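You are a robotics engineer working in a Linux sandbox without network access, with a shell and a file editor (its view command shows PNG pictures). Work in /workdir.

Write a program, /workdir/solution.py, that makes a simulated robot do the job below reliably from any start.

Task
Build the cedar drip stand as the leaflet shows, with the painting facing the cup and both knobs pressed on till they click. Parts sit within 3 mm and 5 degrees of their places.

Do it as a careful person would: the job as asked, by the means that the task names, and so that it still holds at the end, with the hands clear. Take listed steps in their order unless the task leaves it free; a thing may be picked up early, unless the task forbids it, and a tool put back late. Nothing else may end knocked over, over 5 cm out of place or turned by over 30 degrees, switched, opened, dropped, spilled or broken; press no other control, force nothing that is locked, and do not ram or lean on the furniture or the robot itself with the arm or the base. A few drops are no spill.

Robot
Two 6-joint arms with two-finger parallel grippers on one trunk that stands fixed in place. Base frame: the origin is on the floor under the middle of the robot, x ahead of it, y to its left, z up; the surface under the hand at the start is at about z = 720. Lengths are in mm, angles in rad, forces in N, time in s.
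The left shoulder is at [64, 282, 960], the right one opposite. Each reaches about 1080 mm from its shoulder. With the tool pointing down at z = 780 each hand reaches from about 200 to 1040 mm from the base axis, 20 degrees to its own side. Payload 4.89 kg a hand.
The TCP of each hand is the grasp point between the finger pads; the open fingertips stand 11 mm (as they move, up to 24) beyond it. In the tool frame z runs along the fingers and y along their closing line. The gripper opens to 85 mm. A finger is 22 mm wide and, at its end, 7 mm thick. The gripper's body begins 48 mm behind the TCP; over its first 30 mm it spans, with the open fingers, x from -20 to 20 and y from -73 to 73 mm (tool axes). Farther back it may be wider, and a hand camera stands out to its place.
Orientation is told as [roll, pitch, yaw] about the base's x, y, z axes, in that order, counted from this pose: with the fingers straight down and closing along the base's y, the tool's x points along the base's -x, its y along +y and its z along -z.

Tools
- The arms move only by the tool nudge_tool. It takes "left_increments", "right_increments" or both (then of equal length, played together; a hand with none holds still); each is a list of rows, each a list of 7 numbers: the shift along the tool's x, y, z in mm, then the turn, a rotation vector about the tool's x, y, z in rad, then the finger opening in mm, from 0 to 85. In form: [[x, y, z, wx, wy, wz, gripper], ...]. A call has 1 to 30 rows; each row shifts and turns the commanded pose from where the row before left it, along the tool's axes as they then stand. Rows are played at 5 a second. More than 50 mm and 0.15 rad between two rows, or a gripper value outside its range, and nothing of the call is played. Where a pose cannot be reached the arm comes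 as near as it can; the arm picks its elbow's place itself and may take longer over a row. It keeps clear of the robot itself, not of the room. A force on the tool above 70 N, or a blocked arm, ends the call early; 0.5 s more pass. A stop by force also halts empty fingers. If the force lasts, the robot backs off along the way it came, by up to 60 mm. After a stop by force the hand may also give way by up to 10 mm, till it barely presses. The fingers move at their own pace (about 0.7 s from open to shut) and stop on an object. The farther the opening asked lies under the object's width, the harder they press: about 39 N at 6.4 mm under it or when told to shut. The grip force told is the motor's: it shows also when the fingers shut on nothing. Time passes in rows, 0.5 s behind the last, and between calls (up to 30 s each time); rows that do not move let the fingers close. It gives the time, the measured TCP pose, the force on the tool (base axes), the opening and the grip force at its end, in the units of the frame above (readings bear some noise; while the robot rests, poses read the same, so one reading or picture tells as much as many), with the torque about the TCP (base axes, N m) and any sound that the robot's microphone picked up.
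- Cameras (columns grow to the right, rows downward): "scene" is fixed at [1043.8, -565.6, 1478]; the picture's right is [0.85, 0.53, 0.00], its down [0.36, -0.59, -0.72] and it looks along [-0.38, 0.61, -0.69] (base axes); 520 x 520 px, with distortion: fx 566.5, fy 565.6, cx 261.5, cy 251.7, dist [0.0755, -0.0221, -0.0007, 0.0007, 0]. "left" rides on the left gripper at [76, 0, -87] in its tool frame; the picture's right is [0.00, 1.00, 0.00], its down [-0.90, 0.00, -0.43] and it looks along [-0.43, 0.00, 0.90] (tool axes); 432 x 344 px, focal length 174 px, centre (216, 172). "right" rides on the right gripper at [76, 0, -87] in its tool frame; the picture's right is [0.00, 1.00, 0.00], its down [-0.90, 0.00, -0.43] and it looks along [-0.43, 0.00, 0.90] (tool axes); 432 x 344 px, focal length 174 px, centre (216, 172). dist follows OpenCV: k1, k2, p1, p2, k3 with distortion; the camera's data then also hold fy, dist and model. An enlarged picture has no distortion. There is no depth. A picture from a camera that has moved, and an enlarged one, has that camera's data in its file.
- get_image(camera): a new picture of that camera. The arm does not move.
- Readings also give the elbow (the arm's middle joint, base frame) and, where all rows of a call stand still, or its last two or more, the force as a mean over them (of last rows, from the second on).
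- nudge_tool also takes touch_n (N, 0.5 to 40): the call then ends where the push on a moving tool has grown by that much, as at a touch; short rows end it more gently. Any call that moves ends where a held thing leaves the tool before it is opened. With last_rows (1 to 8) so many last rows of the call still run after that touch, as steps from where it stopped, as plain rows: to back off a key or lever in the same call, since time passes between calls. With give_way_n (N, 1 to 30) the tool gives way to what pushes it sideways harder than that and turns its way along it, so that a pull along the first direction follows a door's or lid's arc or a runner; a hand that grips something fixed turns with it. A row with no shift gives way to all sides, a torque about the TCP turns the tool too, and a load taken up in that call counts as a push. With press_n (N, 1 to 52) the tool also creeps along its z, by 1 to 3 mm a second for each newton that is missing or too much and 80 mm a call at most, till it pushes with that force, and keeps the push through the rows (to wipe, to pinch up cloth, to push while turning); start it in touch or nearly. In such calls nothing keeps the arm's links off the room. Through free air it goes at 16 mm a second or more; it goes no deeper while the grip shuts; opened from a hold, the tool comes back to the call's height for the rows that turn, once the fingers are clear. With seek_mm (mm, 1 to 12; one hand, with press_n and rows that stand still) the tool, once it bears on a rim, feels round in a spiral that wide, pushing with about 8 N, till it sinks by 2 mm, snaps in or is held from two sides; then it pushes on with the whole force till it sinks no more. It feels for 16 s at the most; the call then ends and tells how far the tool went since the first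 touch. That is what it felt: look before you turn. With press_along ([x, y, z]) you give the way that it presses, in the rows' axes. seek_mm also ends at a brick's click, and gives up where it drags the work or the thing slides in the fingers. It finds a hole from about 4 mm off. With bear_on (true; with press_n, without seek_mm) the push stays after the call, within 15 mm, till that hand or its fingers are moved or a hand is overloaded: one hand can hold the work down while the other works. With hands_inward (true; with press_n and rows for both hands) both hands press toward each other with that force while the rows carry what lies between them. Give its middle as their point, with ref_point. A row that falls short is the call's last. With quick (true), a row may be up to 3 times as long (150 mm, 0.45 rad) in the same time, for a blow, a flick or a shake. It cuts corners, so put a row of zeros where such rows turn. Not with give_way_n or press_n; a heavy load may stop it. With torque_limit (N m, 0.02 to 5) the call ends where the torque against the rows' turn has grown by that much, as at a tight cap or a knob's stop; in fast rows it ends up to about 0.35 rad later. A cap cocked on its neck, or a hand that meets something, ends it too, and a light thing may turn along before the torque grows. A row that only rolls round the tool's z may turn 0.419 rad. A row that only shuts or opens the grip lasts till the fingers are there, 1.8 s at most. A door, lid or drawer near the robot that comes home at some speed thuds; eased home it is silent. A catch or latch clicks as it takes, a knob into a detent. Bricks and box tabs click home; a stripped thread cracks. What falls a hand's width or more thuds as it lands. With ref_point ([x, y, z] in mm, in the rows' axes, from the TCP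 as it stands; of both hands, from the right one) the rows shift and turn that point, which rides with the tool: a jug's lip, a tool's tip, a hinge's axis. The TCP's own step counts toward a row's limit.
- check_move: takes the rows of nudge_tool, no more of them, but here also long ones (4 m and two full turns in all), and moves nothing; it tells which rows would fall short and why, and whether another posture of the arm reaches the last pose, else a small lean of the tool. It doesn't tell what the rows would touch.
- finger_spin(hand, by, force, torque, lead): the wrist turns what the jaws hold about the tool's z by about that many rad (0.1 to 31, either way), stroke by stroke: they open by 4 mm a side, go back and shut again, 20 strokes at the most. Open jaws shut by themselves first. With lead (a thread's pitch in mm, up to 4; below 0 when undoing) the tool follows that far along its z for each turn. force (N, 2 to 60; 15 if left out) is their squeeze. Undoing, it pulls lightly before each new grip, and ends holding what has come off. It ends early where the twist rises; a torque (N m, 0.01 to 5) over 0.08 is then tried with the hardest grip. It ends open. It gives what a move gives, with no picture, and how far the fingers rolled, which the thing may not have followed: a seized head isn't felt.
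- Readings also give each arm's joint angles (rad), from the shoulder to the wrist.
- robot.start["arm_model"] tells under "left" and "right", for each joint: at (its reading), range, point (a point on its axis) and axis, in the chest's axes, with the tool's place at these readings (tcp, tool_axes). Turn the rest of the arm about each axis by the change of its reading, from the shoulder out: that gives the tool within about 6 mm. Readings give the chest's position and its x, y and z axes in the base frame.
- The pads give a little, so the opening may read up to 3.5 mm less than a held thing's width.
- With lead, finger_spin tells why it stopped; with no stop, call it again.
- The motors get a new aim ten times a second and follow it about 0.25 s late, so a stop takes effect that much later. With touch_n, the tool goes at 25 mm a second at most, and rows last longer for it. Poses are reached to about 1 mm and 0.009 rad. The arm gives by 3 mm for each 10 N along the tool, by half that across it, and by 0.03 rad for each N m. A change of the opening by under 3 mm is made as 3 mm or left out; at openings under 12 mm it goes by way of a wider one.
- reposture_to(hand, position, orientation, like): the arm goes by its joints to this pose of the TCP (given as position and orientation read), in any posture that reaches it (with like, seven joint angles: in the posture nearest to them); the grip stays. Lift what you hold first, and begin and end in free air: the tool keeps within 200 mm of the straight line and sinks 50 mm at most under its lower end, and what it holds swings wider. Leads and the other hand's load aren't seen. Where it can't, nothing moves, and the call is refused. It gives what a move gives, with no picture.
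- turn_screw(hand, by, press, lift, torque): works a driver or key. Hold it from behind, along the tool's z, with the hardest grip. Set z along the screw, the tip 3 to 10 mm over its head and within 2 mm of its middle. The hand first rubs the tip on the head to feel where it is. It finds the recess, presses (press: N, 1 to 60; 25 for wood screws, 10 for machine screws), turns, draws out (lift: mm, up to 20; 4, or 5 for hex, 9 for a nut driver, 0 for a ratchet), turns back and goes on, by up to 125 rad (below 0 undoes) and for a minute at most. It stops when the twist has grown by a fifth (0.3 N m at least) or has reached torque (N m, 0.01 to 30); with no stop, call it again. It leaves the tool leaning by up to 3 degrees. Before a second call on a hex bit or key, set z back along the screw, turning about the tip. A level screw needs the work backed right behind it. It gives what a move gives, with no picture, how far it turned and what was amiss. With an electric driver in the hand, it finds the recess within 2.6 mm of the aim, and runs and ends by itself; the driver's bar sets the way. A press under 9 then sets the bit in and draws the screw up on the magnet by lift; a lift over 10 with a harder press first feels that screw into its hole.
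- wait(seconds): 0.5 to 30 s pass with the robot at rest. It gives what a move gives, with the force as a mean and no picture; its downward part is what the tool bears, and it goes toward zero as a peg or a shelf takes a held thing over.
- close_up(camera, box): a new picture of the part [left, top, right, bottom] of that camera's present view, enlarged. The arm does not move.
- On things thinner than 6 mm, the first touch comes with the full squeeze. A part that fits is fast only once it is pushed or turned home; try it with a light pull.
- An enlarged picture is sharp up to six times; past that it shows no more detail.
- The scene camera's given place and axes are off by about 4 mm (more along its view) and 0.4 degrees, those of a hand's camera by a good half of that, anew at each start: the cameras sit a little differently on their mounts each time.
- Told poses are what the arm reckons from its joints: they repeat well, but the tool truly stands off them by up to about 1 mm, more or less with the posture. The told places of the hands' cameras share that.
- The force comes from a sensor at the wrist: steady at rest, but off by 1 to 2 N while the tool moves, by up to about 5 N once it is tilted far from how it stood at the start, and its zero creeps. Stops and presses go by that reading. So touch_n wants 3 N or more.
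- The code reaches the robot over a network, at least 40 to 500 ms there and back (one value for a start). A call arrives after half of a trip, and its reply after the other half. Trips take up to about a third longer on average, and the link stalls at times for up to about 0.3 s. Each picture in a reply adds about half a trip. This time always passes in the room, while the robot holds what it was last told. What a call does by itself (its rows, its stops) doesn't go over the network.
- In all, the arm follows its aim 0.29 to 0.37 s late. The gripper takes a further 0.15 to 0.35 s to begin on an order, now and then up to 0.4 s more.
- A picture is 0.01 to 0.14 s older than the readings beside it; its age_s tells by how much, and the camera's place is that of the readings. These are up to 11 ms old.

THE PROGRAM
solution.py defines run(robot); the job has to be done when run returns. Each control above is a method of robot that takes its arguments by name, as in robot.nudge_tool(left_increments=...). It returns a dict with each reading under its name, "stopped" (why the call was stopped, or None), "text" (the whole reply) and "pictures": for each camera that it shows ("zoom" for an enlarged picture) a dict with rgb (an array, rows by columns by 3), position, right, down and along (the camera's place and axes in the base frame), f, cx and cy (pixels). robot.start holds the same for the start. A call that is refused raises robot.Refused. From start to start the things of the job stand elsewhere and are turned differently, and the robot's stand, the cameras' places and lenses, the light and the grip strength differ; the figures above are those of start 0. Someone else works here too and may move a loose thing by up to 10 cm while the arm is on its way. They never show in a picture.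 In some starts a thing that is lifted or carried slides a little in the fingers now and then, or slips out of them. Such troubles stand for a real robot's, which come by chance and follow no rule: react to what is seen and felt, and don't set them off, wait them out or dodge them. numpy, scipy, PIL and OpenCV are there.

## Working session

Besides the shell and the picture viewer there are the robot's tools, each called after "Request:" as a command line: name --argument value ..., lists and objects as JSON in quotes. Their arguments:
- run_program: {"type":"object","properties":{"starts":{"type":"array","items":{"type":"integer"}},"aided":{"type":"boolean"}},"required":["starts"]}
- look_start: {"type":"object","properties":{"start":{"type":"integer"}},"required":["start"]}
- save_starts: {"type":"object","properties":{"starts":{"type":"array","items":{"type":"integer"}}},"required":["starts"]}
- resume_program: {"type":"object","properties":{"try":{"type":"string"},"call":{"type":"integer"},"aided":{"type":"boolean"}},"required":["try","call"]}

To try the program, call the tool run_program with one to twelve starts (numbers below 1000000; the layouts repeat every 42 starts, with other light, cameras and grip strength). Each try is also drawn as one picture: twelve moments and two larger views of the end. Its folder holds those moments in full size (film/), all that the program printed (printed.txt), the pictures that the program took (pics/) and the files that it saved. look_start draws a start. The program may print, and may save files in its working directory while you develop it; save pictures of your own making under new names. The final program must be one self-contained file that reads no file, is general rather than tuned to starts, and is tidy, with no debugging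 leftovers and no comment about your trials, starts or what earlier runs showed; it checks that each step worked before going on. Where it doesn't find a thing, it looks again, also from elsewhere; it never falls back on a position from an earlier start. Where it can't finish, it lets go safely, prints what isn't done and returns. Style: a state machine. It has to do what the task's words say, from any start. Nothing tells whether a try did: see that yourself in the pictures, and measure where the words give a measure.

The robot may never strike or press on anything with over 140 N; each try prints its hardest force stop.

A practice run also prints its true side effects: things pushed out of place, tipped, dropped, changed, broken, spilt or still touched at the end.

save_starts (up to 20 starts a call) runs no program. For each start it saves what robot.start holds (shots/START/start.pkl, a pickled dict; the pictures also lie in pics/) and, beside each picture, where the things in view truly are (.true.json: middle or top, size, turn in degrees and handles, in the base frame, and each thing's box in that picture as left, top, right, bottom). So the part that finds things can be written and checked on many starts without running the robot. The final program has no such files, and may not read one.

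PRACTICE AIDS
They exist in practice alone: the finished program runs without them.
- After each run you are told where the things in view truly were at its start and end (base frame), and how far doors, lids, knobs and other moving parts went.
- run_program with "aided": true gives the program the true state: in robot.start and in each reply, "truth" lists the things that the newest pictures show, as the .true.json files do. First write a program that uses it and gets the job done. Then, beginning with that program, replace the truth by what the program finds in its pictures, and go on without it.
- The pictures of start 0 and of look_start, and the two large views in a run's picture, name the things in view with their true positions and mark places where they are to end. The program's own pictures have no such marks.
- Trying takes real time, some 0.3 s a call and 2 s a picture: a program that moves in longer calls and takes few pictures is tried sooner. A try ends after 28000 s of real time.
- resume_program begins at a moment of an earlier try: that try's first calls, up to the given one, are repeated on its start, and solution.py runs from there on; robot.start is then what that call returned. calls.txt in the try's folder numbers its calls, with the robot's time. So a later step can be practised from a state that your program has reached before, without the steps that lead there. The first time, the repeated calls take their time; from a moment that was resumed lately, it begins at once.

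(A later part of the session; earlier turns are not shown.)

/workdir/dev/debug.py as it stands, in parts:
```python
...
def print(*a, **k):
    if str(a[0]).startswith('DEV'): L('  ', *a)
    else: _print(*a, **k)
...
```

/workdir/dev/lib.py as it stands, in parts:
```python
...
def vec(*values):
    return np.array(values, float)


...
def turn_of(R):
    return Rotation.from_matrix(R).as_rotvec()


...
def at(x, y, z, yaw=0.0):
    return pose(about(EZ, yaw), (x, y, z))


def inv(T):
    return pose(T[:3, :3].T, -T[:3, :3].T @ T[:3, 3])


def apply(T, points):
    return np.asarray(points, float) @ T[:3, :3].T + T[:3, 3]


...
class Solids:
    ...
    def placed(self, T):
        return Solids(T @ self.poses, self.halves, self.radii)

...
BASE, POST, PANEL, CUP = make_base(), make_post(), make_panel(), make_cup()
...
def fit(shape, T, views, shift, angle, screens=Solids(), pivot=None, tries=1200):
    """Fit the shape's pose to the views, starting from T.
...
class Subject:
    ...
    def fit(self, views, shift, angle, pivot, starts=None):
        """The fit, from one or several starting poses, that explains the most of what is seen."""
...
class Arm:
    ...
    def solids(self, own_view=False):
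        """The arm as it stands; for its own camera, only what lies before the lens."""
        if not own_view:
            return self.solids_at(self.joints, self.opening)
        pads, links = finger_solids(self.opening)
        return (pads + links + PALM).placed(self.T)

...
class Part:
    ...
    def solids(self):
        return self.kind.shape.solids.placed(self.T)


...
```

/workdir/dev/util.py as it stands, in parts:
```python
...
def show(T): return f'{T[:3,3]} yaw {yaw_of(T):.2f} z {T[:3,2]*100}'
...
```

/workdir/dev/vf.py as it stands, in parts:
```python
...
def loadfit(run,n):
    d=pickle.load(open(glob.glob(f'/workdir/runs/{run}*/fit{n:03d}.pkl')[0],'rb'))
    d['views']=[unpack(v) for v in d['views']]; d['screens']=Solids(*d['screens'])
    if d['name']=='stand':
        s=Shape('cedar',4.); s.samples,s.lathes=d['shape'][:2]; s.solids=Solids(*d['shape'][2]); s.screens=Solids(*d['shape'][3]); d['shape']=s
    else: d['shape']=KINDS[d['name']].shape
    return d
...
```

```bash
cd /workdir && cat src/80_builder.py
```

```text
# ---------------------------------------------------------------- the job

MOST_SETBACKS, MOST_GRASPS = 8, 8
PROBES = [about(EZ, 137 * k) @ EX * size for k, size in enumerate((0, 0, 0.7, 0.9, 1.1, 1.3))]


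class Builder:
    """The state machine. Each state is a method that returns the next state, or None at the end.

    part    the part at hand
    plan    how it is being moved; `seat` is the plan's goal in the stand's frame
    hold    its pose in the tool's frame, while it is held; `source` is where it was taken from
    escape  a pose to which the working hand can retreat in a straight line, while it is among things
    """

    def __init__(self, robot):
        readings = dict(robot.start)
        self.troubles = Setback, robot.Refused
        self.bench = Bench([Arm(robot, name, readings) for name in HANDS])
        self.lookout = Lookout(self.bench)
        self.part = self.plan = self.seat = self.hold = self.source = self.escape = None
        self.setbacks = self.misses = self.probes = self.inspections = 0

    def run(self):
        state = self.start
        while state:
            try:
                state = state()
            except self.troubles as trouble:
                print(f"setback with the {self.part.name if self.part else 'bench'}: {trouble}")
                self.setbacks += 1
                state = self.recover if self.setbacks <= MOST_SETBACKS else self.give_up

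    # ---- helpers

    @property
    def arm(self):
        return self.plan.arm

    @property
    def due(self):
        return next((part for part in self.bench.parts if not part.done), None)

    @property
    def goal(self):
        return self.bench.base.T @ self.seat if self.plan.mating else self.plan.goal

    @property
    def standoff(self):
        """The height from which the held part comes down to its goal."""
        kind = self.part.kind
        return kind.entry + STANDOFF if self.plan.mating else self.bench.lift(self.part, self.goal)

    @property
    def short(self):
        """How far the held part is above its goal."""
        return (self.arm.T @ self.hold)[2, 3] - self.goal[2, 3]

    @property
    def clicked(self):
        """Whether a click was heard since the part was taken."""
        return any(arm.heard_click for arm in self.bench.arms)

    def adopt(self, plan):
        self.plan = plan
        self.seat = inv(self.bench.base.T) @ plan.goal if plan.mating else None

    def tool_goal(self, height=0.0):
        """The tool's pose that brings the held part this far above its goal."""
        return raised(self.goal @ inv(self.hold), height)

    def present_pick(self):
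        grasp = self.plan.grasp
        return [(self.arm, Grasp(inv(self.hold), grasp.width, 0.0, (grasp.opening - grasp.width) / 2), 0.0)]

    def check_hold(self):
        if not self.arm.grips:
            raise Setback("it has slipped out of the fingers")

    def glide(self, T, touch=5.0, step=2.5):
        """Go straight to T slowly; tells whether something was touched on the way."""
        return bool(self.arm.play([T], step=step, touch_n=touch)["stopped"])

    def way_ahead(self):
        """The room that the working arm needs to set its part down and back off."""
        arm, P = self.arm, self.tool_goal()
        poses = [raised(P, h) for h in np.linspace(0, self.standoff, 3)] + [backed(P, APPROACH)]
        joints = [arm.kinematics.joints(T, 0.0) for T in poses]
        return sum((arm.solids_at(q, self.plan.grasp.opening) for q in joints if q is not None), Solids()).grown(15.0)

    def fit_in_fingers(self, views, spread):
        """Fit the held part, which may have slid between the pads and turned about the line through them."""
        kind, grip = self.part.kind, inv(self.hold)
        axes, spin = grip[:3, :3], vec(1, 1, 0.01 if kind.round else 1)[:, None]
        subject = self.bench.subject(self.part)
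        starts = [self.arm.T @ pose(about(EY, angle * spread)) @ self.hold for angle in (0, -12, 12)]
        near = subject.fit(views, 3.0, spin * axes * 2.0, grip[:3, 3])
        far = subject.fit(views, axes * (9, 4, 9) * spread, spin * axes * (3, 9, 5) * spread, grip[:3, 3], starts)
        return far if far.worth() > near.worth() + 0.04 * near.count else near

    def glance_at_hold(self):
        """See by the hand's own camera how the part lies in the fingers."""
        part, arm = self.part, self.arm
        part.T = arm.T @ self.hold
        view = self.lookout.picture(arm, Sight(apply(part.T, part.kind.corners), 20.0, [self.bench.subject(part)]))
        found = self.fit_in_fingers([view], 0.6)
        if found.good:
            self.hold = inv(arm.T) @ found.T

    def measure_hold(self, rough):
        """See the held part and the stand in the same pictures, and so where the one is to the other."""
        bench, part, arm, kind = self.bench, self.part, self.arm, self.part.kind
        part.T = arm.T @ self.hold
        points = np.vstack([apply(part.T, kind.corners if rough else kind.joint),
                            apply(raised(self.goal, kind.entry - 12), kind.joint)])
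        sight = Sight(points, 18.0 if rough else 12.0, [bench.subject(part), bench.stand()])
        views = self.lookout.two_views(sight, [bench.other(arm)], 35.0, self.way_ahead())
        views = self.lookout.anchor(views, sight.centre, 6.0 if rough else 2.0)
        self.check_hold()
        if not views:
            raise Setback("the stand is not where it was")
        found = None
        if not rough:
            found = bench.subject(part).fit(views, 2.0, (1, 1, 0.01 if kind.round else 1), kind.joint.mean(0))
        if not found or not found.good:
            found = self.fit_in_fingers(views, 1.0)
        if not found.good:
            raise Setback("it is not made out in the fingers")
        self.hold, part.T = inv(arm.T) @ found.T, found.T

    def misfit(self, part, views, proud=0.0):
        """How far a part is off its seat in these views, in tolerances, and its fit."""
        kind, part.T = part.kind, self.bench.base.T @ part.seat
        found = self.bench.subject(part).fit(views, (4, 4, 4 + proud / 2), (3, 3, 0.01 if kind.round else 3), kind.middle)
        sunk = raised(found.T, -np.clip(found.T[2, 3] - part.T[2, 3], 0, proud))
        distance, degrees = gap(*(T @ pose(p=kind.middle) for T in (sunk, part.T)))
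        return max(distance / 2.5, degrees / (8.0 if proud else 4.0)), found

    def sits(self, part, proud=0.0):
        """Whether the part is seen in its seat, or up to `proud` above; in doubt it is looked at from elsewhere."""
        bench = self.bench
        for attempt in range(3):
            part.T = bench.base.T @ part.seat
            sight = Sight(apply(part.T, part.kind.corners), 16.0, [bench.subject(part), bench.stand(part)])
            views = self.lookout.two_views(sight, [bench.other(self.arm), self.arm], 40.0, anew=attempt > 0)
            offset, found = self.misfit(part, self.lookout.anchor(views, sight.centre, 5.0, part), proud)
            print(f"DEV sits {part.name} {offset:.2f} {found.share:.2f}", (inv(part.T) @ found.T)[:3, 3].round(1))
            if found.good:
                part.T = found.T
                if offset < 1:
                    return True
            self.lookout.vary()
        return False

    # ---- states

    def start(self):
        """Look over the table and choose where the stand is to be built."""
        bench, lookout = self.bench, self.lookout
        for arm in bench.arms:
            arm.play([raised(arm.aim, max(1070 - arm.aim[2, 3], 0))], FULL_OPEN)
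        lookout.survey(bench.arms)
        if not lookout.find_fixtures():
            raise Setback("the trays are not found")
        lookout.place_parts(bench.parts)
        bench.choose_site()
        return self.next_step

    def next_step(self):
        self.part = self.bench.on_the_site() or self.due
        return self.locate if self.part else self.inspect

    def locate(self):
        """Find the part: where it was last seen, else wherever new wide pictures suggest."""
        part, lookout = self.part, self.lookout
        if part.T is not None and lookout.examine(part, part.T):
            return self.choose_way
        if not lookout.fresh:
            lookout.survey(self.bench.arms)
        if any(lookout.examine(part, guess) for guess in lookout.guesses(part)):
            return self.choose_way
        raise Setback("it is not found")

    def choose_way(self):
        """Straight to its seat, else by a stop on the way; a part that is not due is only put aside."""
        bench, part, seen = self.bench, self.part, self.part.T
        if part.kind is KINDS["knob"] and self.plan and gap(pose(p=seen[:3, 3]), pose(p=bench.seats(part)[0][:3, 3]))[0] < 7:
            return self.press
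        if part.grasped >= MOST_GRASPS:
            return self.give_up
        plan = (part is self.due and bench.direct_or_twin(part)) or bench.indirect(part)
        if plan:
            self.adopt(plan)
            return self.grasp if part.T is seen else self.locate
        hindrance = bench.hindrance(part) if part is self.due else None
        if not hindrance:
            raise Setback("no grasp is found for it")
        self.part = hindrance
        return self.locate

    def grasp(self):
        bench, part, arm, grasp = self.bench, self.part, self.arm, self.plan.grasp
        G = part.T @ grasp.T
        self.lookout.fresh, self.misses = False, 0
        arm.heard_click = bench.other(arm).heard_click = False
        bench.park(bench.other(arm))
        bench.go(arm, backed(G, APPROACH), grasp.opening)
        subject = bench.subject(part)
        view = self.lookout.picture(arm, Sight(apply(part.T, part.kind.corners), 12.0, [subject]))
        found = subject.fit([view], 2.0, 1.0, part.kind.middle)
        self.source, self.escape = part.T, arm.aim
        if found.count > 40 and (not found.good or gap(found.T @ grasp.T, G)[0] > 4):
            raise Setback("it is no longer where it was")
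        part.grasped += 1
        if part is bench.base:
            if not self.glide(raised(G, -8), 3.0) or abs(arm.T[2, 3] - G[2, 3] + 4) > 3:
                raise Setback("the fingers do not meet its top face")
            arm.play([raised(arm.aim, arm.T[2, 3] + 3.5 - arm.aim[2, 3])])
        elif self.glide(G, step=4.0) and gap(arm.T, G)[0] > 3:
            raise Setback("the fingers meet something on their way to it")
        arm.set_fingers(grasp.width - 9)
        if abs(arm.opening - grasp.width + 1) > 4:
            raise Setback("the fingers do not shut on it as they should")
        self.hold, self.escape = inv(grasp.T), raised(arm.aim, bench.lift(part, self.source))
        arm.play([self.escape], step=12.0)
        self.check_hold()
        self.glance_at_hold()
        return self.carry

    def carry(self):
        bench, part, arm = self.bench, self.part, self.arm
        part.T, self.escape, self.probes = None, None, 0
        bench.go(arm, self.tool_goal(self.standoff), None, moved_balls(self.hold, part.kind.balls),
                 (5.0,) if part is bench.base else (30.0, 14.0))
        self.check_hold()
        self.escape = arm.aim
        return self.align if self.plan.mating else self.set_down

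    def set_down(self):
        self.glance_at_hold()
        self.glide(self.tool_goal(self.standoff), step=6.0)
        self.glide(self.tool_goal(-6), 4.0)
        self.check_hold()
        if self.short > 6:
            raise Setback("something is in the way where it is to be set down")
        return self.release

    def align(self):
        """Bring the held part true over its seat, by sight."""
        bench, part = self.bench, self.part
        self.measure_hold(rough=True)
        if max(gap(inv(self.hold), self.plan.grasp.T)) > 5:
            goals = [self.goal @ at(0, 0, 0, spin) for spin in sorted(part.kind.spins, key=lambda a: abs(wrap(a)))]
            plan = bench.plan(part, self.present_pick(), goals, True, 0.0)
            if not plan:
                raise Setback("it has slid too far in the fingers")
            plan.final = self.plan.final
            self.adopt(plan)
            return self.carry
        self.arm.play([self.tool_goal(self.standoff)], step=20.0)
        self.escape = self.arm.aim
        if self.glide(self.tool_goal(part.kind.entry + 8), step=4.0):
            self.check_hold()
            raise Setback("it meets something above its seat")
        self.measure_hold(rough=False)
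        return self.insert

    def insert(self):
        """Lower the part into its seat; where it stands on the rim, lift it, look again and try beside."""
        arm, kind = self.arm, self.part.kind
        inside = kind.entry - 2.0
        home = 4.0 if kind is KINDS["knob"] else min(inside, 1.8)
        arm.reach(shifted(self.tool_goal(kind.entry + 2), PROBES[self.probes]))
        for touch in (6.0, 10.0, 15.0):
            self.glide(raised(arm.aim, arm.T[2, 3] - arm.aim[2, 3] - self.short - 5), touch)
            self.check_hold()
            print(f"DEV short {self.short:.1f}")
            if not home < self.short < inside:
                break
        if self.short < min(inside, 6.0):
            return self.release
        self.probes += 1
        if self.probes == len(PROBES):
            raise Setback("it does not go into its seat")
        arm.play([raised(arm.aim, kind.entry + 8 - self.short)], step=6.0)
        self.measure_hold(rough=False)
        return self.insert

    def release(self):
        arm, part = self.arm, self.part
        part.T, self.hold, self.escape = arm.T @ self.hold, None, backed(arm.aim, APPROACH)
        arm.set_fingers(self.plan.grasp.opening)
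        arm.play([self.escape], step=12.0)
        self.escape = None
        if not self.plan.final:
            return self.next_step
        return self.press if part.kind is KINDS["knob"] else self.check

    def press(self):
        """Push the knob down with the shut fingertips, harder and harder, till it clicks."""
        bench, part = self.bench, self.part
        if not self.sits(part, proud=7.0):
            raise Setback("it is not on its pin")
        ball, options = apply(part.T, (0, 0, KNOB_HEIGHT - BALL_RADIUS)), []
        obstacles = {arm: bench.obstacles(arm, [part], parked=True) for arm in bench.arms}
        for arm, tilt, azimuth, roll in itertools.product(bench.arms, (0, 10, 20, 30), range(0, 360, 45), (0, 90, 180, 270)):
            R = frame(*slanted(azimuth, tilt)) @ about(EZ, roll)
            T = pose(R, ball - R[:, 2] * (BALL_RADIUS + fingertip(0)))
            cost = tilt / 15 + arm.ease([raised(T, 30), raised(T, -12)], 0.0, obstacles[arm])
            if cost < np.inf:
                options.append((cost + 0.03 * abs(arm.kinematics.joints(T) - arm.joints).max(), arm, T))
        if not options:
            raise Setback("no hand can press it")
        _, arm, T = min(options, key=lambda option: option[0])
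        self.plan.arm = arm
        bench.park(bench.other(arm))
        bench.go(arm, raised(T, 30), 0.0)
        self.escape = arm.aim
        if not self.glide(raised(T, -8), 4.0):
            raise Setback("the fingertips do not meet it")
        for force in (20.0, 35.0, 52.0, 52.0):
            arm.play([arm.aim] * 10, press_n=force, press_along=[*map(float, arm.aim[:3, :3].T @ -EZ)])
            print("DEV pressed", force, (arm.T[:3, 3] - T[:3, 3]).round(1), self.clicked)
            if self.clicked:
                break
        arm.play([self.escape], step=12.0)
        self.escape = None
        return self.check

    def check(self):
        """See whether the part sits where it should."""
        bench, part = self.bench, self.part
        if part is bench.base:
            if not self.lookout.examine(part, part.T):
                raise Setback("it is lost from sight")
            distance, degrees = gap(part.T, bench.site)
            if distance < 8 and degrees < 4 and tilt_of(part.T) < 1.5:
                part.T, part.done = at(*part.T[:2, 3], TABLE + BASE_HEIGHT, yaw_of(part.T)), True
        elif not self.sits(part):
            raise Setback("it does not sit in its place")
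        elif part.kind is KINDS["knob"] and not self.clicked and (inv(bench.base.T @ part.seat) @ part.T)[2, 3] > 1.1:
            raise Setback("it has not clicked")
        else:
            part.done = True
        if part.done:
            self.setbacks = 0
        return self.next_step

    def inspect(self):
        """Look the finished stand over once more."""
        bench = self.bench
        loose = [part for part in bench.parts if part.kind.colour != "cedar"]
        sight = Sight(apply(bench.base.T, corners((-70, 70), (-90, 30), (0, 200))), 10.0, list(map(bench.subject, loose)))
        views = self.lookout.anchor(self.lookout.two_views(sight, bench.arms, 30.0), sight.centre, 6.0)
        self.inspections += 1
        for part in loose:
            offset, found = self.misfit(part, views)
            print(f"DEV inspect {part.name} {offset:.2f} {found.share:.2f}")
            if not (found.good and offset < 1) and not self.sits(part):
                self.part, part.done = part, False
                if self.inspections > 2:
                    return self.give_up
                raise Setback("it has left its place")
        return self.finish

    def finish(self):
        for arm in self.bench.arms:
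            self.bench.park(arm)
        print("the drip stand is built")
        return None

    def retreat(self):
        """Take the working hand out from among the things, with its part if it still has it."""
        if self.hold is not None and not self.arm.grips:
            self.hold, self.part.T = None, None
        if self.escape is not None:
            if self.hold is None and self.arm.grips:
                self.arm.set_fingers(self.arm.opening + 12)
            self.arm.play([self.escape], step=8.0)
            self.escape = None
        if self.hold is not None:
            self.part.T = self.arm.T @ self.hold

    def way_back(self):
        plan = Plan(self.arm, self.plan.grasp, self.source, 0.0, False)
        plan.final = False
        return plan

    def recover(self):
        """Get clear and take stock. A part that is still held is tried once more, then set down."""
        bench, lookout = self.bench, self.lookout
        self.retreat()
        lookout.vary()
        if bench.site is None:
            return self.start
        lookout.survey(bench.arms if self.hold is None else [bench.other(self.arm)])
        if bench.base.done:
            lookout.find_stand()
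        if self.hold is None:
            lookout.place_parts([part for part in bench.parts if not part.done and part is not self.part])
            return self.next_step
        lookout.fresh = False
        self.misses += 1
        if self.misses > 1:
            self.adopt(bench.indirect(self.part, self.present_pick()) or self.way_back())
        return self.carry

    def give_up(self):
        """Set down what is held, take the hands away and tell what is left to do."""
        with contextlib.suppress(*self.troubles):
            self.retreat()
            if self.hold is not None:
                self.adopt(self.way_back())
                with contextlib.suppress(*self.troubles):
                    self.carry()
                self.glide(raised(self.arm.aim, TABLE - self.arm.aim[2, 3]), 4.0)
                self.release()
        for arm in self.bench.arms:
            with contextlib.suppress(*self.troubles):
                self.bench.park(arm)
        print("not done:", ", ".join(part.name for part in self.bench.parts if not part.done) or "the last look")
        return None


def run(robot):
    Builder(robot).run()
```

```bash
cd /workdir && cat dev/debug.py; cat mk.sh build.sh dev/lg.sh; ls dev runs runs/009_start2 | head -120
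```

```text
# ======================================================= development wrapper
import pickle, time, os, traceback, sys
np.set_printoptions(suppress=True, precision=2, linewidth=200)
DEV = dict(n=0, calls=0, log=open('log.txt', 'w'), fits=0)
import builtins
def L(*a): builtins.print(*a, file=DEV['log'], flush=True)
_print = builtins.print
def print(*a, **k):
    if str(a[0]).startswith('DEV'): L('  ', *a)
    else: _print(*a, **k)
def _show(T): return 'None' if T is None else f'{T[:3,3].round(1)} yaw {yaw_of(T):.1f} z {T[:3,2].round(3)}'
def _pack(v): return dict(rgb=v.rgb.astype(np.uint8), T=v.T.copy(), f=v.f, centre=v.centre, screens=(v.screens.poses, v.screens.halves, v.screens.radii), tint=getattr(v, 'tint', (0, 0)))
_balance = View.balance
def balance(self, tint):
    self.tint = np.add(getattr(self, 'tint', (0, 0)), tint); _balance(self, tint)
View.balance = balance
_sfit = Subject.fit
def sfit(self, views, shift, angle, pivot, starts=None):
    t = time.process_time(); f = _sfit(self, views, shift, angle, pivot, starts); DEV['fits'] += 1
    name = next((k for k, v in KINDS.items() if v.shape is self.shape), 'stand')
    d = inv(self.T) @ f.T
    L(f'   fit#{DEV["fits"]} {name} views {len(views)} share {f.share:.2f} n {f.count} moved {apply(d, pivot) - pivot} {np.degrees(turn_of(d[:3,:3]))} {time.process_time()-t:.1f}s')
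    sh = self.shape
    pickle.dump(dict(name=name, views=[_pack(v) for v in views], T=self.T, found=f.T, share=f.share, shift=shift, angle=angle, pivot=pivot, starts=starts,
                     screens=(self.screens.poses, self.screens.halves, self.screens.radii),
                     shape=None if name != 'stand' else (sh.samples, sh.lathes, (sh.solids.poses, sh.solids.halves, sh.solids.radii), (sh.screens.poses, sh.screens.halves, sh.screens.radii))),
                open(f'fit{DEV["fits"]:03d}.pkl', 'wb'))
    return f
Subject.fit = sfit
_survey = Lookout.survey
def survey(self, *a, **k):
    _survey(self, *a, **k); DEV['n'] += 1
    pickle.dump([_pack(v) for v in self.overview], open(f'survey{DEV["n"]}.pkl', 'wb'))
Lookout.survey = survey
class Spy:
    def __init__(s, r): s.r = r; s.start = r.start; s.Refused = r.Refused
    def __getattr__(s, k):
        def call(**kw):
            DEV['calls'] += 1; out = getattr(s.r, k)(**kw)
            if k not in ('close_up', 'get_image'):
                h = 'left' if 'left_increments' in kw else 'right'; rows = kw.get(h + '_increments', [])
                opts = {a: b for a, b in kw.items() if 'incr' not in a and 'along' not in a}
                extra = {a: b for a, b in out.items() if 'sound' in a or 'hear' in a}
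                L(f'  {DEV["calls"]} t={out.get("clock")} {k[:5]} {h[0]} n={len(rows)} {opts or ""} p={np.array(out[h+"_position"])} F={np.array(out[h+"_ft_force"])} o={out[h+"_opening"]} {(out["stopped"] or "")[:110]} {extra or ""}')
            return out
        return call
def _snapshot(b):
    be = b.bench; S = lambda s: (s.poses, s.halves, s.radii)
    return dict(parts=[(p.T, p.done, p.seat) for p in be.parts], fixtures=S(be.fixtures), bounds=S(be.bounds), middle=be.middle, trays=be.trays, bare=be.bare_wood, site=be.site,
                arms=[(a.mount, a.tint, a.aim, a.grip, a.calibrated) for a in be.arms], table=b.lookout.table, start={k: v for k, v in be.arms[0].robot.start.items() if k != 'truth'}, calls=DEV['calls'])
def _restore(b, s):
    be = b.bench
    for p, (T, done, seat) in zip(be.parts, s['parts']): p.T, p.done, p.seat = T, done, seat
    be.fixtures, be.bounds, be.middle, be.trays, be.bare_wood, be.site = Solids(*s['fixtures']), Solids(*s['bounds']), s['middle'], s['trays'], s['bare'], s['site']
    b.lookout.table = s['table']; b.plan = Plan(be.arms[0], None, None, 0, False)
    for a, v in zip(be.arms, s['arms']): a.mount, a.tint, a.aim, a.grip, a.calibrated = v
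def _wrap(name):
    f = getattr(Builder, name)
    def g(self):
        L(f'== {name} [{self.part.name if self.part else ""}] call {DEV["calls"]} cpu {time.process_time():.0f}')
        if name == 'next_step':
            pickle.dump(_snapshot(self), open(f'snap{DEV["calls"]}.pkl', 'wb'))
            if STOP_AFTER and any(p.done and p.name == STOP_AFTER for p in self.bench.parts): return None
        try: out = f(self)
        except Setback as e: L('!! SETBACK', e); raise
        if name == 'start':
            for p in self.bench.parts: L('   ', p.name, _show(p.T))
            L('    site', _show(self.bench.site))
        if name == 'locate': L('    at', _show(self.part.T))
        if name == 'choose_way' and self.plan:
            p = self.plan; L(f'    plan {p.arm.name} cost {p.cost:.2f} final {p.final} mating {p.mating} grasp {p.grasp.T[:3,3].round()} z {p.grasp.T[:3,2].round(2)} x {p.grasp.T[:3,0].round(2)} goal {_show(p.goal)}')
        return out
    setattr(Builder, name, g)
for _n in STATES: 
    if hasattr(Builder, _n): _wrap(_n)
def run(robot):
    spy = Spy(robot)
    if RESUME:
        s = pickle.load(open(RESUME, 'rb')); now = dict(robot.start); spy.start = s['start']; DEV['calls'] = s['calls']
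        b = Builder(spy); b.bench.arms[0].note(robot.wait(seconds=0.5)); DEV['calls'] += 1; _restore(b, s); b.start, real = b.next_step, b.start
    else: b = Builder(spy)
    try: b.run()
    except Exception: L(traceback.format_exc()); print(traceback.format_exc()[-600:])
    L('END calls', DEV['calls'], 'cpu', time.process_time())
#!/bin/bash
# usage: mk.sh [STOP_AFTER] [RESUME]
cd /workdir; ./build.sh
{ cat dev/lib.py; echo; echo "STOP_AFTER='$1'; RESUME='$2'"; echo "STATES='start next_step locate choose_way grasp carry set_down align insert release press check recover give_up inspect finish'.split()"; cat dev/debug.py; } > solution.py
python -m py_compile solution.py && python -m pyflakes dev/lib.py 2>/dev/null; true
#!/bin/bash
cd /workdir; cat src/*.py > dev/lib.py
#!/bin/bash
# lg.sh RUN FROM TO : brief log
sed -n "/$2/,/$3/p" /workdir/runs/$1/log.txt | sed 's/ stopped in row \([0-9]*\).*/ STOP\1/; s/  */ /g' | cut -c1-${W:-130}
dev:
calib.pkl
calib.py
col.py
cs.py
debug.py
dims.py
dims2.py
dims3.py
fs.py
fs2.py
k1.py
k2.py
k3.py
lg.sh
lib.py
lv.py
m2.py
mounts.py
names.py
off.py
off2.py
off3.py
off4.py
padtest.py
probe2.py
probe3.py
probe_core.py
rect.py
sv.py
util.py
vf.py
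vf2.py
wd.py

runs:
002_start1
003_start6
004_start0
005_start0
006_start0
006_start10
007_start1
007_start11
007_start13
007_start17
007_start19
007_start2
007_start3
007_start6
007_start7
007_start9
008_start1
009_start0
009_start13
009_start2
009_start3
009_start6
009_start7

runs/009_start2:
calls.txt
film
film.png
fit001.pkl
fit002.pkl
fit003.pkl
fit004.pkl
fit005.pkl
fit006.pkl
fit007.pkl
fit008.pkl
fit009.pkl
fit010.pkl
fit011.pkl
fit012.pkl
fit013.pkl
fit014.pkl
fit015.pkl
fit016.pkl
fit017.pkl
fit018.pkl
fit019.pkl
fit020.pkl
fit021.pkl
fit022.pkl
fit023.pkl
fit024.pkl
fit025.pkl
fit026.pkl
fit027.pkl
fit028.pkl
fit029.pkl
fit030.pkl
fit031.pkl
fit032.pkl
fit033.pkl
fit034.pkl
fit035.pkl
fit036.pkl
fit037.pkl
fit038.pkl
fit039.pkl
fit040.pkl
fit041.pkl
fit042.pkl
fit043.pkl
fit044.pkl
fit045.pkl
fit046.pkl
fit047.pkl
fit048.pkl
fit049.pkl
fit050.pkl
fit051.pkl
fit052.pkl
fit053.pkl
fit054.pkl
fit055.pkl
fit056.pkl
```

```bash
cd /workdir && dev/lg.sh 009_start2 'locate .panel' SETBACK | cut -c1-220 | head -100
```

```text
== locate [panel] call 115 cpu 75
 116 t=290.6 nudge l n=24 p=[ 468.7 441.8 1157. ] F=[-0.3 -0.6 0.4] o=85.2 
 118 t=294.1 nudge r n=10 p=[ 785.7 -409.1 842.1] F=[-3.4 1.5 0.2] o=36.0 
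 120 t=298.4 nudge r n=15 p=[ 782.2 -281.8 917.9] F=[ 0.9 -0.2 -0.2] o=36.0 
 fit#36 panel views 2 share 0.87 n 588 moved [-1.84 -0.73 -0.12] [-0.24 -0.01 -0.1 ] 0.3s
 at [ 717.9 -291.4 727.9] yaw 179.2 z [ 0. -0. 1.]
== choose_way [panel] call 121 cpu 77
 plan right cost 0.00 final True mating True grasp [ 0. 0. 120.] z [ 0. 0. -1.] x [ 1. -0. 0.] goal [ 763.3 -133.1 740. ] yaw -141
== grasp [panel] call 121 cpu 77
 122 t=299.8 nudge l n=1 p=[ 469.4 441.8 1157.9] F=[ 0. -0.4 0.2] o=85.2 
 123 t=301.1 nudge r n=1 p=[ 783. -282.4 917.9] F=[ 1.4 -0.5 -0.1] o=21.9 
 124 t=304.6 nudge r n=13 p=[ 718. -292.6 902.8] F=[ 0.3 0. -0.3] o=21.9 
 fit#37 panel views 1 share 0.89 n 158 moved [0.84 0.35 0.25] [0.22 0.02 0.34] 0.0s
 126 t=308.5 nudge r n=14 {'touch_n': 5.0} p=[ 717.9 -292.2 847.7] F=[ 0.4 -0.2 0.2] o=21.9 
 127 t=309.8 nudge r n=1 p=[ 717.9 -292.2 847.6] F=[ 0. -0.3 0.4] o=6.0 
 128 t=311.2 nudge r n=3 p=[ 718. -292.4 882.7] F=[ 0. -0.2 -0.9] o=6.0 
 fit#38 panel views 1 share 0.97 n 112 moved [ 0.09 -0.18 0.4 ] [ 0.27 -0.32 -0.16] 0.0s
 fit#39 panel views 1 share 0.97 n 112 moved [ 0.11 -0.15 0.66] [ 0.29 -0.35 -0.2 ] 0.1s
== carry [panel] call 129 cpu 78
 130 t=316.2 nudge r n=19 p=[ 765.2 -133.2 1054.8] F=[-0.2 0.3 -0.8] o=6.0 
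== align [panel] call 130 cpu 78
 132 t=320.9 nudge l n=13 p=[ 696.1 -13.9 1127.4] F=[0.1 1.5 0.9] o=85.2 
 fit#40 stand views 1 share 0.68 n 589 moved [-0.42 1.13 -0.04] [-0.09 -0.14 0.05] 0.1s
 fit#41 stand views 1 share 0.68 n 571 moved [-0.18 -0.44 -0.06] [-0.03 -0.01 -0.03] 0.1s
 fit#42 panel views 2 share 0.89 n 438 moved [ 0. 0.19 -0.22] [-0.07 0.07 -0.28] 0.0s
 fit#43 panel views 2 share 0.89 n 438 moved [-0. 0.21 -0.23] [-0.08 0.06 -0.3 ] 0.3s
 134 t=322.4 nudge r n=1 p=[ 764.1 -133.9 1054.3] F=[-0.4 -0.3 -0.6] o=6.0 
 135 t=324.6 nudge r n=7 {'touch_n': 5.0} p=[ 764.3 -134. 1028.3] F=[ 0.3 -0.2 -0.2] o=6.0 
 138 t=333.9 nudge l n=30 p=[ 646.9 109.7 1154. ] F=[-0.5 0.2 1. ] o=85.2 
 139 t=340.3 nudge l n=28 p=[774.2 -15.4 914.7] F=[-0.3 0.1 1.6] o=85.2 
 fit#44 stand views 1 share 0.73 n 582 moved [-0.23 -1.91 -0.04] [-0. -0.01 0.04] 0.1s
 fit#45 stand views 1 share 0.69 n 529 moved [-1.1 -2.07 -0.25] [-0.11 -0.05 -0.17] 0.1s
 fit#46 panel views 2 share 0.92 n 339 moved [-0.21 -1.99 -0.21] [0.11 0.22 0.64] 0.0s
== insert [panel] call 140 cpu 82
 141 t=341.5 nudge r n=1 p=[ 765. -133.5 1021.9] F=[ 0. 0.2 -0.7] o=6.0 
 142 t=342.5 nudge r n=1 p=[ 764.9 -133.4 1021.8] F=[ 0.1 0.2 -0.6] o=6.0 
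 143 t=343.4 nudge r n=1 p=[ 763.9 -133.8 1021.9] F=[-0.2 -0.1 -0.6] o=6.0 
 144 t=344.4 nudge r n=1 p=[ 763.9 -133.7 1021.8] F=[-0.3 -0.4 -0.7] o=6.0 
 145 t=345.3 nudge r n=1 p=[ 763.8 -133.7 1021.8] F=[ 0. -0.1 -0.6] o=6.0 
 146 t=346.3 nudge r n=1 p=[ 763.9 -133.7 1021.7] F=[-0.5 -0.3 -0.3] o=6.0 
 147 t=347.6 nudge r n=30 {'touch_n': 6.0} p=[ 764.5 -133. 1019.5] F=[ 0.1 -0.2 1.1] o=6.0 STOP4
 DEV short 160.0
 148 t=348.8 nudge r n=2 p=[ 764.9 -133.2 1027.2] F=[ 0.2 -0.2 -0.4] o=6.0 
 151 t=354.3 nudge l n=15 p=[755.7 -16.2 941. ] F=[0.1 1.3 0.7] o=85.2 
 fit#47 stand views 1 share 0.71 n 515 moved [-1.11 -0.09 -0.21] [-0.12 -0.01 -0.11] 0.1s
 fit#48 stand views 1 share 0.70 n 989 moved [-0.13 0.3 -0.26] [-0.1 0.2 0.29] 0.1s
 fit#49 panel views 2 share 0.93 n 323 moved [0.04 0.17 0.32] [ 0.12 -0.08 0.35] 0.0s
== insert [panel] call 152 cpu 84
 153 t=355.6 nudge r n=1 p=[ 764.4 -134. 1021.3] F=[-0.3 -0.5 -0.7] o=6.0 
 154 t=357.0 nudge r n=30 {'touch_n': 6.0} p=[ 764.5 -133.6 1019.5] F=[-0.3 -0.3 0.7] o=6.0 STOP4
 DEV short 160.0
 155 t=358.2 nudge r n=2 p=[ 764.1 -133.7 1026.8] F=[ 0.2 -0.2 -0.4] o=6.0 
 158 t=364.4 nudge l n=16 p=[795.4 -16.4 922.5] F=[-0.9 0.1 0.7] o=85.2 
 fit#50 stand views 1 share 0.69 n 994 moved [-0.11 -0.03 -0.29] [-0.13 0.17 0.06] 0.1s
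 fit#51 stand views 1 share 0.75 n 636 moved [-0.89 -0.16 -0.21] [-0.13 -0.06 -0.34] 0.1s
 fit#52 panel views 2 share 0.93 n 328 moved [-0.78 0.13 0.31] [-0.05 0.18 0.04] 0.0s
== insert [panel] call 159 cpu 86
 160 t=365.8 nudge r n=1 p=[ 764.9 -134.6 1021.7] F=[ 0. -0.4 -0.3] o=6.0 
 161 t=366.7 nudge r n=1 p=[ 764.7 -134.5 1021.5] F=[ 0. -0.3 -0.5] o=6.0 
 162 t=367.7 nudge r n=1 p=[ 763.3 -135. 1021.4] F=[-0.2 0.1 -0.3] o=6.0 
 163 t=368.6 nudge r n=1 p=[ 764. -134.1 1021. ] F=[-0.4 -0.3 -0.5] o=6.0 
 164 t=369.6 nudge r n=1 p=[ 764.6 -134.7 1020.7] F=[-0.2 -0.4 -0.4] o=6.0 
 165 t=370.5 nudge r n=1 p=[ 764.6 -134.6 1021.3] F=[ 0.2 -0.1 -0.6] o=6.0 
 166 t=372.0 nudge r n=30 {'touch_n': 6.0} p=[ 764. -134.2 1019.4] F=[-0.3 0.1 0.3] o=6.0 STOP4
 DEV short 160.0
 167 t=373.2 nudge r n=2 p=[ 763.9 -134.3 1027.5] F=[ 0. 0.2 -0.7] o=6.0 
 170 t=382.2 nudge l n=27 p=[724.1 -31.9 965.7] F=[0.8 1.3 1.2] o=85.2 
 fit#53 stand views 1 share 0.73 n 649 moved [-0.68 -0.19 -0.1 ] [-0.05 -0.06 -0.4 ] 0.1s
 fit#54 stand views 1 share 0.75 n 1052 moved [ 0.1 0.29 -0.22] [-0.23 0.29 0.08] 0.1s
 fit#55 panel views 2 share 0.94 n 326 moved [-0.08 0.36 -0.12] [0.05 0.31 0.06] 0.1s
== insert [panel] call 171 cpu 89
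 172 t=383.5 nudge r n=1 p=[ 765.1 -132.6 1021.7] F=[-0.2 0. -0.3] o=6.0 
 173 t=384.5 nudge r n=1 p=[ 765. -132.9 1021.8] F=[0.4 0.1 0.4] o=6.0 
 174 t=385.8 nudge r n=30 {'touch_n': 6.0} p=[ 765.1 -132.9 1019.5] F=[-0.2 0.2 0.9] o=6.0 STOP4
 DEV short 160.0
 175 t=387.0 nudge r n=2 p=[ 765.3 -132.8 1027.3] F=[ 0.4 -0.2 -0.9] o=6.0 
 178 t=395.3 nudge l n=30 p=[ 749.3 -20.3 1044.7] F=[-0.5 0.3 1. ] o=85.2 
 179 t=396.9 nudge l n=4 p=[795.1 -16.6 922.3] F=[-0.6 0. 0.9] o=85.2 
 fit#56 stand views 1 share 0.76 n 1052 moved [ 0.06 -0.12 -0.14] [-0.25 0.29 0.01] 0.1s
 fit#57 stand views 1 share 0.73 n 640 moved [-1.05 -0.24 -0.17] [-0.08 -0.04 -0.41] 0.1s
 fit#58 panel views 2 share 0.94 n 326 moved [ 0.06 -0.13 -0.13] [0.21 0.14 0.03] 0.1s
== insert [panel] call 180 cpu 91
 181 t=398.3 nudge r n=1 p=[ 764.2 -134.6 1021.9] F=[-0.5 -0.2 -0.2] o=6.0 
 182 t=399.2 nudge r n=1 p=[ 764.2 -134.5 1021.7] F=[-0.4 0. -0.2] o=6.0 
 183 t=400.2 nudge r n=1 p=[ 763.7 -133.4 1021.6] F=[-0.2 -0.4 -0.5] o=6.0 
 184 t=401.1 nudge r n=1 p=[ 763.8 -133.6 1021.4] F=[-0.3 0. -0.2] o=6.0 
 185 t=402.1 nudge r n=1 p=[ 763.2 -134.5 1022.2] F=[ 0.1 -0.4 0.2] o=6.0 
 186 t=403.1 nudge r n=1 p=[ 764. -134.2 1022. ] F=[-0.1 -0.1 -0.4] o=6.0 
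 187 t=404.5 nudge r n=30 {'touch_n': 6.0} p=[ 764.6 -134.1 1019.5] F=[-0.3 0.1 1.3] o=6.0 STOP5
 DEV short 159.7
 188 t=405.7 nudge r n=2 p=[ 764.5 -134.1 1027.7] F=[ 0. -0.3 -0.5] o=6.0 
 191 t=415.4 nudge l n=30 p=[712.2 25.2 963. ] F=[0.4 1.4 0.9] o=85.2 
 192 t=418.2 nudge l n=10 p=[723.9 -31.9 965.2] F=[0.2 1.4 0.4] o=85.2 
 fit#59 stand views 1 share 0.74 n 640 moved [-0.82 -0.34 -0.13] [-0.07 -0.06 -0.57] 0.1s
 fit#60 stand views 1 share 0.77 n 1050 moved [-0.2 0.23 -0.22] [-0.25 0.27 0.04] 0.1s
 fit#61 panel views 2 share 0.92 n 324 moved [-0.71 0.46 -0.13] [0.2 0.26 0.06] 0.0s
== insert [panel] call 193 cpu 94
 194 t=419.5 nudge r n=1 p=[ 766.7 -135. 1021.4] F=[-0.1 0.1 -0.4] o=6.0 
 195 t=420.5 nudge r n=1 p=[ 766.6 -135. 1021.7] F=[-0.1 -0.1 -0.4] o=6.0 
 196 t=421.4 nudge r n=1 p=[ 765.8 -134.3 1021.5] F=[-0.6 -0.1 -0.2] o=6.0 
```

```bash
cd /workdir && ls runs/009_start2 | grep -v '^fit' ; cat runs/009_start2/printed.txt; head -c 1500 runs/009_start2/calls.txt; ls runs/009_start2/film; ls runs/009_start2/pics | wc -l; cat dev/vf.py dev/util.py
```

```text
calls.txt
film
film.png
log.txt
pics
printed.txt
snap115.pkl
snap24.pkl
snap47.pkl
snap78.pkl
solution.py
survey1.pkl
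survey2.pkl
survey3.pkl
survey4.pkl
survey5.pkl
survey6.pkl
survey7.pkl
survey8.pkl
survey9.pkl
setback with the panel: it does not go into its seat
setback with the panel: it does not go into its seat
setback with the panel: something is in the way where it is to be set down
setback with the panel: something is in the way where it is to be set down
setback with the panel: something is in the way where it is to be set down
setback with the panel: something is in the way where it is to be set down
setback with the panel: something is in the way where it is to be set down
setback with the panel: something is in the way where it is to be set down
setback with the panel: something is in the way where it is to be set down
not done: panel, cup, top board, first knob, second knob, sock
1 1.7 s nudge_tool
2 2.7 s nudge_tool
3 6.2 s nudge_tool
4 7.2 s nudge_tool
5 9.1 s nudge_tool
6 10.1 s nudge_tool
7 12.2 s nudge_tool
8 12.3 s close_up
9 12.4 s close_up
10 12.6 s get_image
11 16.7 s nudge_tool
12 16.7 s get_image
13 19.2 s nudge_tool
14 19.2 s get_image
15 24.1 s nudge_tool
16 26.3 s nudge_tool
17 26.4 s close_up
18 26.5 s close_up
19 26.8 s get_image
20 30.8 s nudge_tool
21 30.9 s get_image
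22 33.3 s nudge_tool
23 33.4 s get_image
24 38.3 s nudge_tool
25 72.2 s nudge_tool
26 72.3 s close_up
27 78.7 s nudge_tool
28 78.8 s close_up
29 80.7 s nudge_tool
30 87.6 s nudge_tool
31 89.8 s nudge_tool
32 90.1 s close_up
33 96.1 s nudge_tool
34 97.1 s nudge_tool
35 99.1 s nudge_tool
36 100.1 s nudge_tool
37 100.4 s close_up
38 107.9 s nudge_tool
39 113.3 s nudge_tool
40 113.6 s close_up
41 114.9 s nudge_tool
42 116.6 s nudge_tool
43 117.9 s nudge_tool
44 119.7 s nudge_tool
45 120.0 s close_up
46 124.2 s nudge_tool
47 124.2 s close_up
48 128.5 s nudge_tool
49 128.6 s close_up
50 133.2 s nudge_tool
51 133.3 s close_up
52 135.9 s nudge_tool
53 142.6 s nudge_tool
54 143.0 s close_up
55 146.7 s nudge_tool
56 148.2 s nudge_tool
57 150.0 s nudge_tool
58 150.3 s close_up
59 157.7 s nudge_tool
60 160.0 s nudge_tool
61 160.6 s close_up
62 167.5 s nudge_tool
63 167.6 s close_up
64 175.8 s nudge_tool
65 177.7 s nudge_tool
66 177.8 s close_up
67 179.7 s nudge_tool
68 181.8 s nudge_tool
69 182.1 s close_up
70 191.9 s nudge_tool
71 197.3 s nudge_tool
72 197.3 s close_up
73 198.4 s 00_0s.png
01_26s.png
02_88s.png
03_115s.png
04_150s.png
05_203s.png
06_262s.png
07_325s.png
08_406s.png
09_477s.png
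10_605s.png
11_732s.png
234
from util import *
import sys
def unpack(d):
    T=d['T']; v=View(dict(along=T[:3,2],down=T[:3,1],position=T[:3,3],f=d['f'],cx=d['centre'][0],cy=d['centre'][1],rgb=d['rgb']),d['tint'])
    v.screens=Solids(*d['screens']); return v
def loadfit(run,n):
    d=pickle.load(open(glob.glob(f'/workdir/runs/{run}*/fit{n:03d}.pkl')[0],'rb'))
    d['views']=[unpack(v) for v in d['views']]; d['screens']=Solids(*d['screens'])
    if d['name']=='stand':
        s=Shape('cedar',4.); s.samples,s.lathes=d['shape'][:2]; s.solids=Solids(*d['shape'][2]); s.screens=Solids(*d['shape'][3]); d['shape']=s
    else: d['shape']=KINDS[d['name']].shape
    return d
if __name__=='__main__':
    ims=[]
    for n in map(int,sys.argv[2:]):
        d=loadfit(sys.argv[1],n)
        for v in d['views']:
            im=overlay(v,[(d['shape'],d['found'])],1,d['screens']); cv2.putText(im,f"{n} {d['share']:.2f}",(4,14),0,.5,(255,255,255)); ims.append(cv2.resize(im,(int(im.shape[1]*400/im.shape[0]),400),interpolation=cv2.INTER_AREA))
    sheet(ims,min(len(ims),4))
import pickle,numpy as np,cv2,glob,json
from lib import *
np.set_printoptions(suppress=True,precision=2,linewidth=180)
def load(f): return View(pickle.load(open(f,'rb'))['pic'])
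def overlay(view,items,k=2,screens=None):
    im=cv2.resize(np.clip(view.rgb,0,255).astype(np.uint8),None,fx=k,fy=k,interpolation=cv2.INTER_CUBIC)
    for shape,T in items:
        s=shape.outline(apply(inv(T),view.eye)); P=apply(T,s[:,0]); P=P[view.shows(P)]
        if screens is not None: P=P[~screens.hide(view.eye,P,-.8)]
        for u in view.project(P)[0]:
            c=((u+.5)*k-.5); cv2.circle(im,(int(c[0]*16),int(c[1]*16)),14,(0,255,255),-1,cv2.LINE_AA,4)
    return im
def sheet(ims,n,out='/workdir/pics/m.png'):
    h=max(i.shape[0] for i in ims);w=max(i.shape[1] for i in ims)
    W=np.zeros((h*((len(ims)+n-1)//n),w*n,3),np.uint8)
    for i,im in enumerate(ims): W[h*(i//n):h*(i//n)+im.shape[0],w*(i%n):w*(i%n)+im.shape[1]]=im
    cv2.imwrite(out,W[...,::-1])
def show(T): return f'{T[:3,3]} yaw {yaw_of(T):.2f} z {T[:3,2]*100}'
def residuals(shape,T,view,reach=2):
    t=Traces(shape,T,view,reach,np.zeros(3),Solids())
    o,w=t.match(np.zeros(6),.8); d=o/t.scale
    groups={}
    for s,dd,ww in zip(t.samples,d,w):
        if ww<.1: continue
        p,tn=s[0],s[1]
        if abs(abs(tn).max()-1)<1e-6: key=('L',)+tuple(np.round(np.where(abs(tn)>.5,999,p),1))+tuple(np.round(s[3],1)+0)
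        else: key=('C',round(p[2],1),round(float(s[3][2]),1),int(np.sign(np.cross(s[1],s[3])[2])),int(np.sign(p[0]))*(abs(p[0])>45))
        groups.setdefault(key,[]).append(dd)
    for k,v in groups.items():
        if len(v)>3: print('    ',' '.join(str(x) for x in k).replace('999.0','*'),len(v),f'inward {np.median(v):.2f} sd {np.std(v):.2f}')
```

```bash
cd /workdir/dev && cat > p1.py <<'EOF'
from vf import *
run=sys.argv[1]
import pickle,glob,re
snaps=sorted(glob.glob(f'/workdir/runs/{run}/snap*.pkl'),key=lambda s:int(re.findall(r'snap(\d+)',s)[0]))
for n in map(int,sys.argv[2:]):
    d=loadfit(run,n); st=loadfit(run,n-1)
    print('fit',n,d['name'],'panel',show(d['found']))
    B=st['T']
    # posts in stand model
    sp=st['shape'].solids.poses
    for x,yaw in ((-62,0),(62,180)):
        T0=B@at(x,20,0,yaw)
        scr=PANEL.solids.placed(d['found'])
        for name,vs in (('both',d['views']),('v0',d['views'][:1]),('v1',d['views'][1:])):
            f=fit(POST,T0,vs,(2,2,1),(.7,.7,3),scr,pivot=vec(6,0,160))
            c=apply(inv(f.T)@d['found'],[(np.sign(x)*55,0,0)])[0]
            r=inv(T0)@f.T
            print(f'  post {x} {name} share {f.share:.2f} n {f.count} top off',apply(r,(6,0,160))-(6,0,160),'turn',np.degrees(turn_of(r[:3,:3])),'panel corner in post',c)
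EOF
python p1.py 009_start2 46 49 52 55 58 61
```

```text
fit 46 panel panel [ 763.64 -132.5   908.57] yaw -140.60 z [ -0.19   0.02 100.  ]
  post -62 both share 0.81 n 502 top off [-0.06 -3.3   0.08] turn [-0.15 -0.04  0.49] panel corner in post [  6.91   1.23 168.57]
  post -62 v0 share 0.68 n 247 top off [-0.17 -1.88 -0.48] turn [ 0.11 -0.1   0.01] panel corner in post [  7.03  -0.14 169.12]
  post -62 v1 share 0.84 n 255 top off [ 0.57 -2.75 -0.25] turn [-0.02 -0.02  1.49] panel corner in post [  6.3    0.7  168.89]
  post 62 both share 0.70 n 591 top off [ 0.4   2.69 -0.28] turn [ 0.07 -0.04 -1.13] panel corner in post [  6.81  -1.94 168.78]
  post 62 v0 share 0.74 n 325 top off [-0.    1.67 -0.66] turn [-0.05 -0.03 -0.95] panel corner in post [  7.19  -0.94 169.15]
  post 62 v1 share 0.65 n 265 top off [-0.38  2.51 -0.45] turn [-0.02  0.04 -0.57] panel corner in post [  7.56  -1.77 168.94]
fit 49 panel panel [ 764.68 -131.91  907.98] yaw -141.06 z [ -0.5   0.3 100. ]
  post -62 both share 0.77 n 662 top off [ 0.24 -1.25 -0.11] turn [-0.12  0.03  0.5 ] panel corner in post [  5.66   1.78 168.21]
  post -62 v0 share 0.86 n 255 top off [ 0.11 -1.19 -0.03] turn [-0.04 -0.05  1.43] panel corner in post [  5.83   1.73 168.13]
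  post -62 v1 share 0.71 n 415 top off [ 0.2  -1.13 -0.36] turn [0.04 0.02 0.35] panel corner in post [  5.69   1.67 168.45]
  post 62 both share 0.65 n 791 top off [ 0.4   0.24 -0.33] turn [ 0.01  0.04 -1.44] panel corner in post [  7.73  -1.1  168.21]
  post 62 v0 share 0.66 n 272 top off [-0.06  0.15 -0.35] turn [-0.02 -0.05 -0.33] panel corner in post [  8.18  -1.05 168.22]
  post 62 v1 share 0.66 n 516 top off [ 0.06 -0.48 -0.49] turn [ 0.03  0.02 -1.46] panel corner in post [  8.06  -0.37 168.37]
fit 52 panel panel [ 763.79 -131.63  907.61] yaw -141.01 z [  0.05  -0.27 100.  ]
  post -62 both share 0.74 n 646 top off [ 0.19 -1.17 -0.5 ] turn [0.07 0.06 0.1 ] panel corner in post [  6.33   0.88 168.18]
  post -62 v0 share 0.67 n 407 top off [ 0.21 -1.19 -0.44] turn [0.03 0.06 0.  ] panel corner in post [  6.3    0.9  168.12]
  post -62 v1 share 0.90 n 246 top off [-0.1  -1.29 -0.06] turn [ 0.02 -0.03  0.75] panel corner in post [  6.64   0.99 167.73]
  post 62 both share 0.68 n 912 top off [ 0.44  0.85 -0.43] turn [-0.04  0.11 -1.78] panel corner in post [  7.04  -0.41 167.97]
  post 62 v0 share 0.69 n 523 top off [-0.11 -0.22 -0.59] turn [ 0.05  0.03 -1.68] panel corner in post [  7.57   0.68 168.12]
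  post 62 v1 share 0.71 n 391 top off [-0.2   0.68 -0.65] turn [-0.12  0.14 -0.34] panel corner in post [  7.66  -0.27 168.19]
fit 55 panel panel [ 763.69 -132.76  907.98] yaw -140.55 z [ -0.38  -0.26 100.  ]
  post -62 both share 0.81 n 753 top off [ 0.45 -0.86 -0.18] turn [ 0.27 -0.05  0.65] panel corner in post [  6.99   1.05 168.4 ]
  post -62 v0 share 0.91 n 247 top off [ 0.06 -1.03  0.08] turn [ 0.06 -0.03  0.84] panel corner in post [  7.39   1.18 168.15]
  post -62 v1 share 0.76 n 506 top off [ 0.32 -0.59 -0.35] turn [ 0.25 -0.05  0.58] panel corner in post [  7.12   0.78 168.58]
  post 62 both share 0.70 n 855 top off [ 0.18  0.57 -0.31] turn [-0.14  0.06 -1.07] panel corner in post [  6.41  -1.39 168.04]
  post 62 v0 share 0.69 n 396 top off [-0.51  0.37 -0.46] turn [-0.15  0.06 -0.35] panel corner in post [  7.08  -1.19 168.18]
  post 62 v1 share 0.72 n 460 top off [ 0.15  0.45 -0.35] turn [-0.17  0.04 -1.  ] panel corner in post [  6.44  -1.27 168.08]
fit 58 panel panel [ 763.8  -132.1   907.65] yaw -141.04 z [  0.14   0.63 100.  ]
  post -62 both share 0.81 n 747 top off [ 0.28 -1.14 -0.29] turn [ 0.23 -0.13  0.71] panel corner in post [  6.58   1.13 167.66]
  post -62 v0 share 0.78 n 498 top off [ 0.14 -0.83 -0.4 ] turn [ 0.2  -0.13  0.66] panel corner in post [  6.71   0.81 167.77]
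  post -62 v1 share 0.89 n 246 top off [ 0.07 -1.33  0.  ] turn [ 0.01 -0.03  0.74] panel corner in post [  6.78   1.28 167.37]
  post 62 both share 0.70 n 857 top off [ 0.15  1.   -0.45] turn [-0.12  0.02 -1.07] panel corner in post [  7.03  -0.54 168.38]
  post 62 v0 share 0.73 n 464 top off [ 0.1   0.8  -0.37] turn [-0.14  0.   -1.03] panel corner in post [  7.08  -0.34 168.3 ]
  post 62 v1 share 0.68 n 391 top off [-0.86  0.73 -0.28] turn [-0.11 -0.04 -0.28] panel corner in post [  8.05  -0.28 168.21]
fit 61 panel panel [ 764.35 -132.41  907.73] yaw -141.03 z [ -0.79  -0.05 100.  ]
  post -62 both share 0.80 n 749 top off [ 0.05 -0.85 -0.32] turn [ 0.15 -0.16  0.59] panel corner in post [  6.51   1.55 168.4 ]
  post -62 v0 share 0.90 n 246 top off [-0.2  -1.03  0.06] turn [ 0.04 -0.05  0.73] panel corner in post [  6.76   1.71 168.03]
  post -62 v1 share 0.78 n 503 top off [ 0.06 -0.79 -0.27] turn [ 0.1  -0.16  0.59] panel corner in post [  6.51   1.48 168.36]
  post 62 both share 0.71 n 855 top off [ 0.47  0.67 -0.37] turn [-0.14  0.05 -1.04] panel corner in post [  7.02  -0.9  167.74]
  post 62 v0 share 0.69 n 392 top off [-0.16  0.49 -0.6 ] turn [-0.17  0.16 -0.42] panel corner in post [  7.62  -0.73 167.97]
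  post 62 v1 share 0.75 n 462 top off [ 0.43  0.54 -0.38] turn [-0.17  0.04 -1.04] panel corner in post [  7.05  -0.77 167.75]
```

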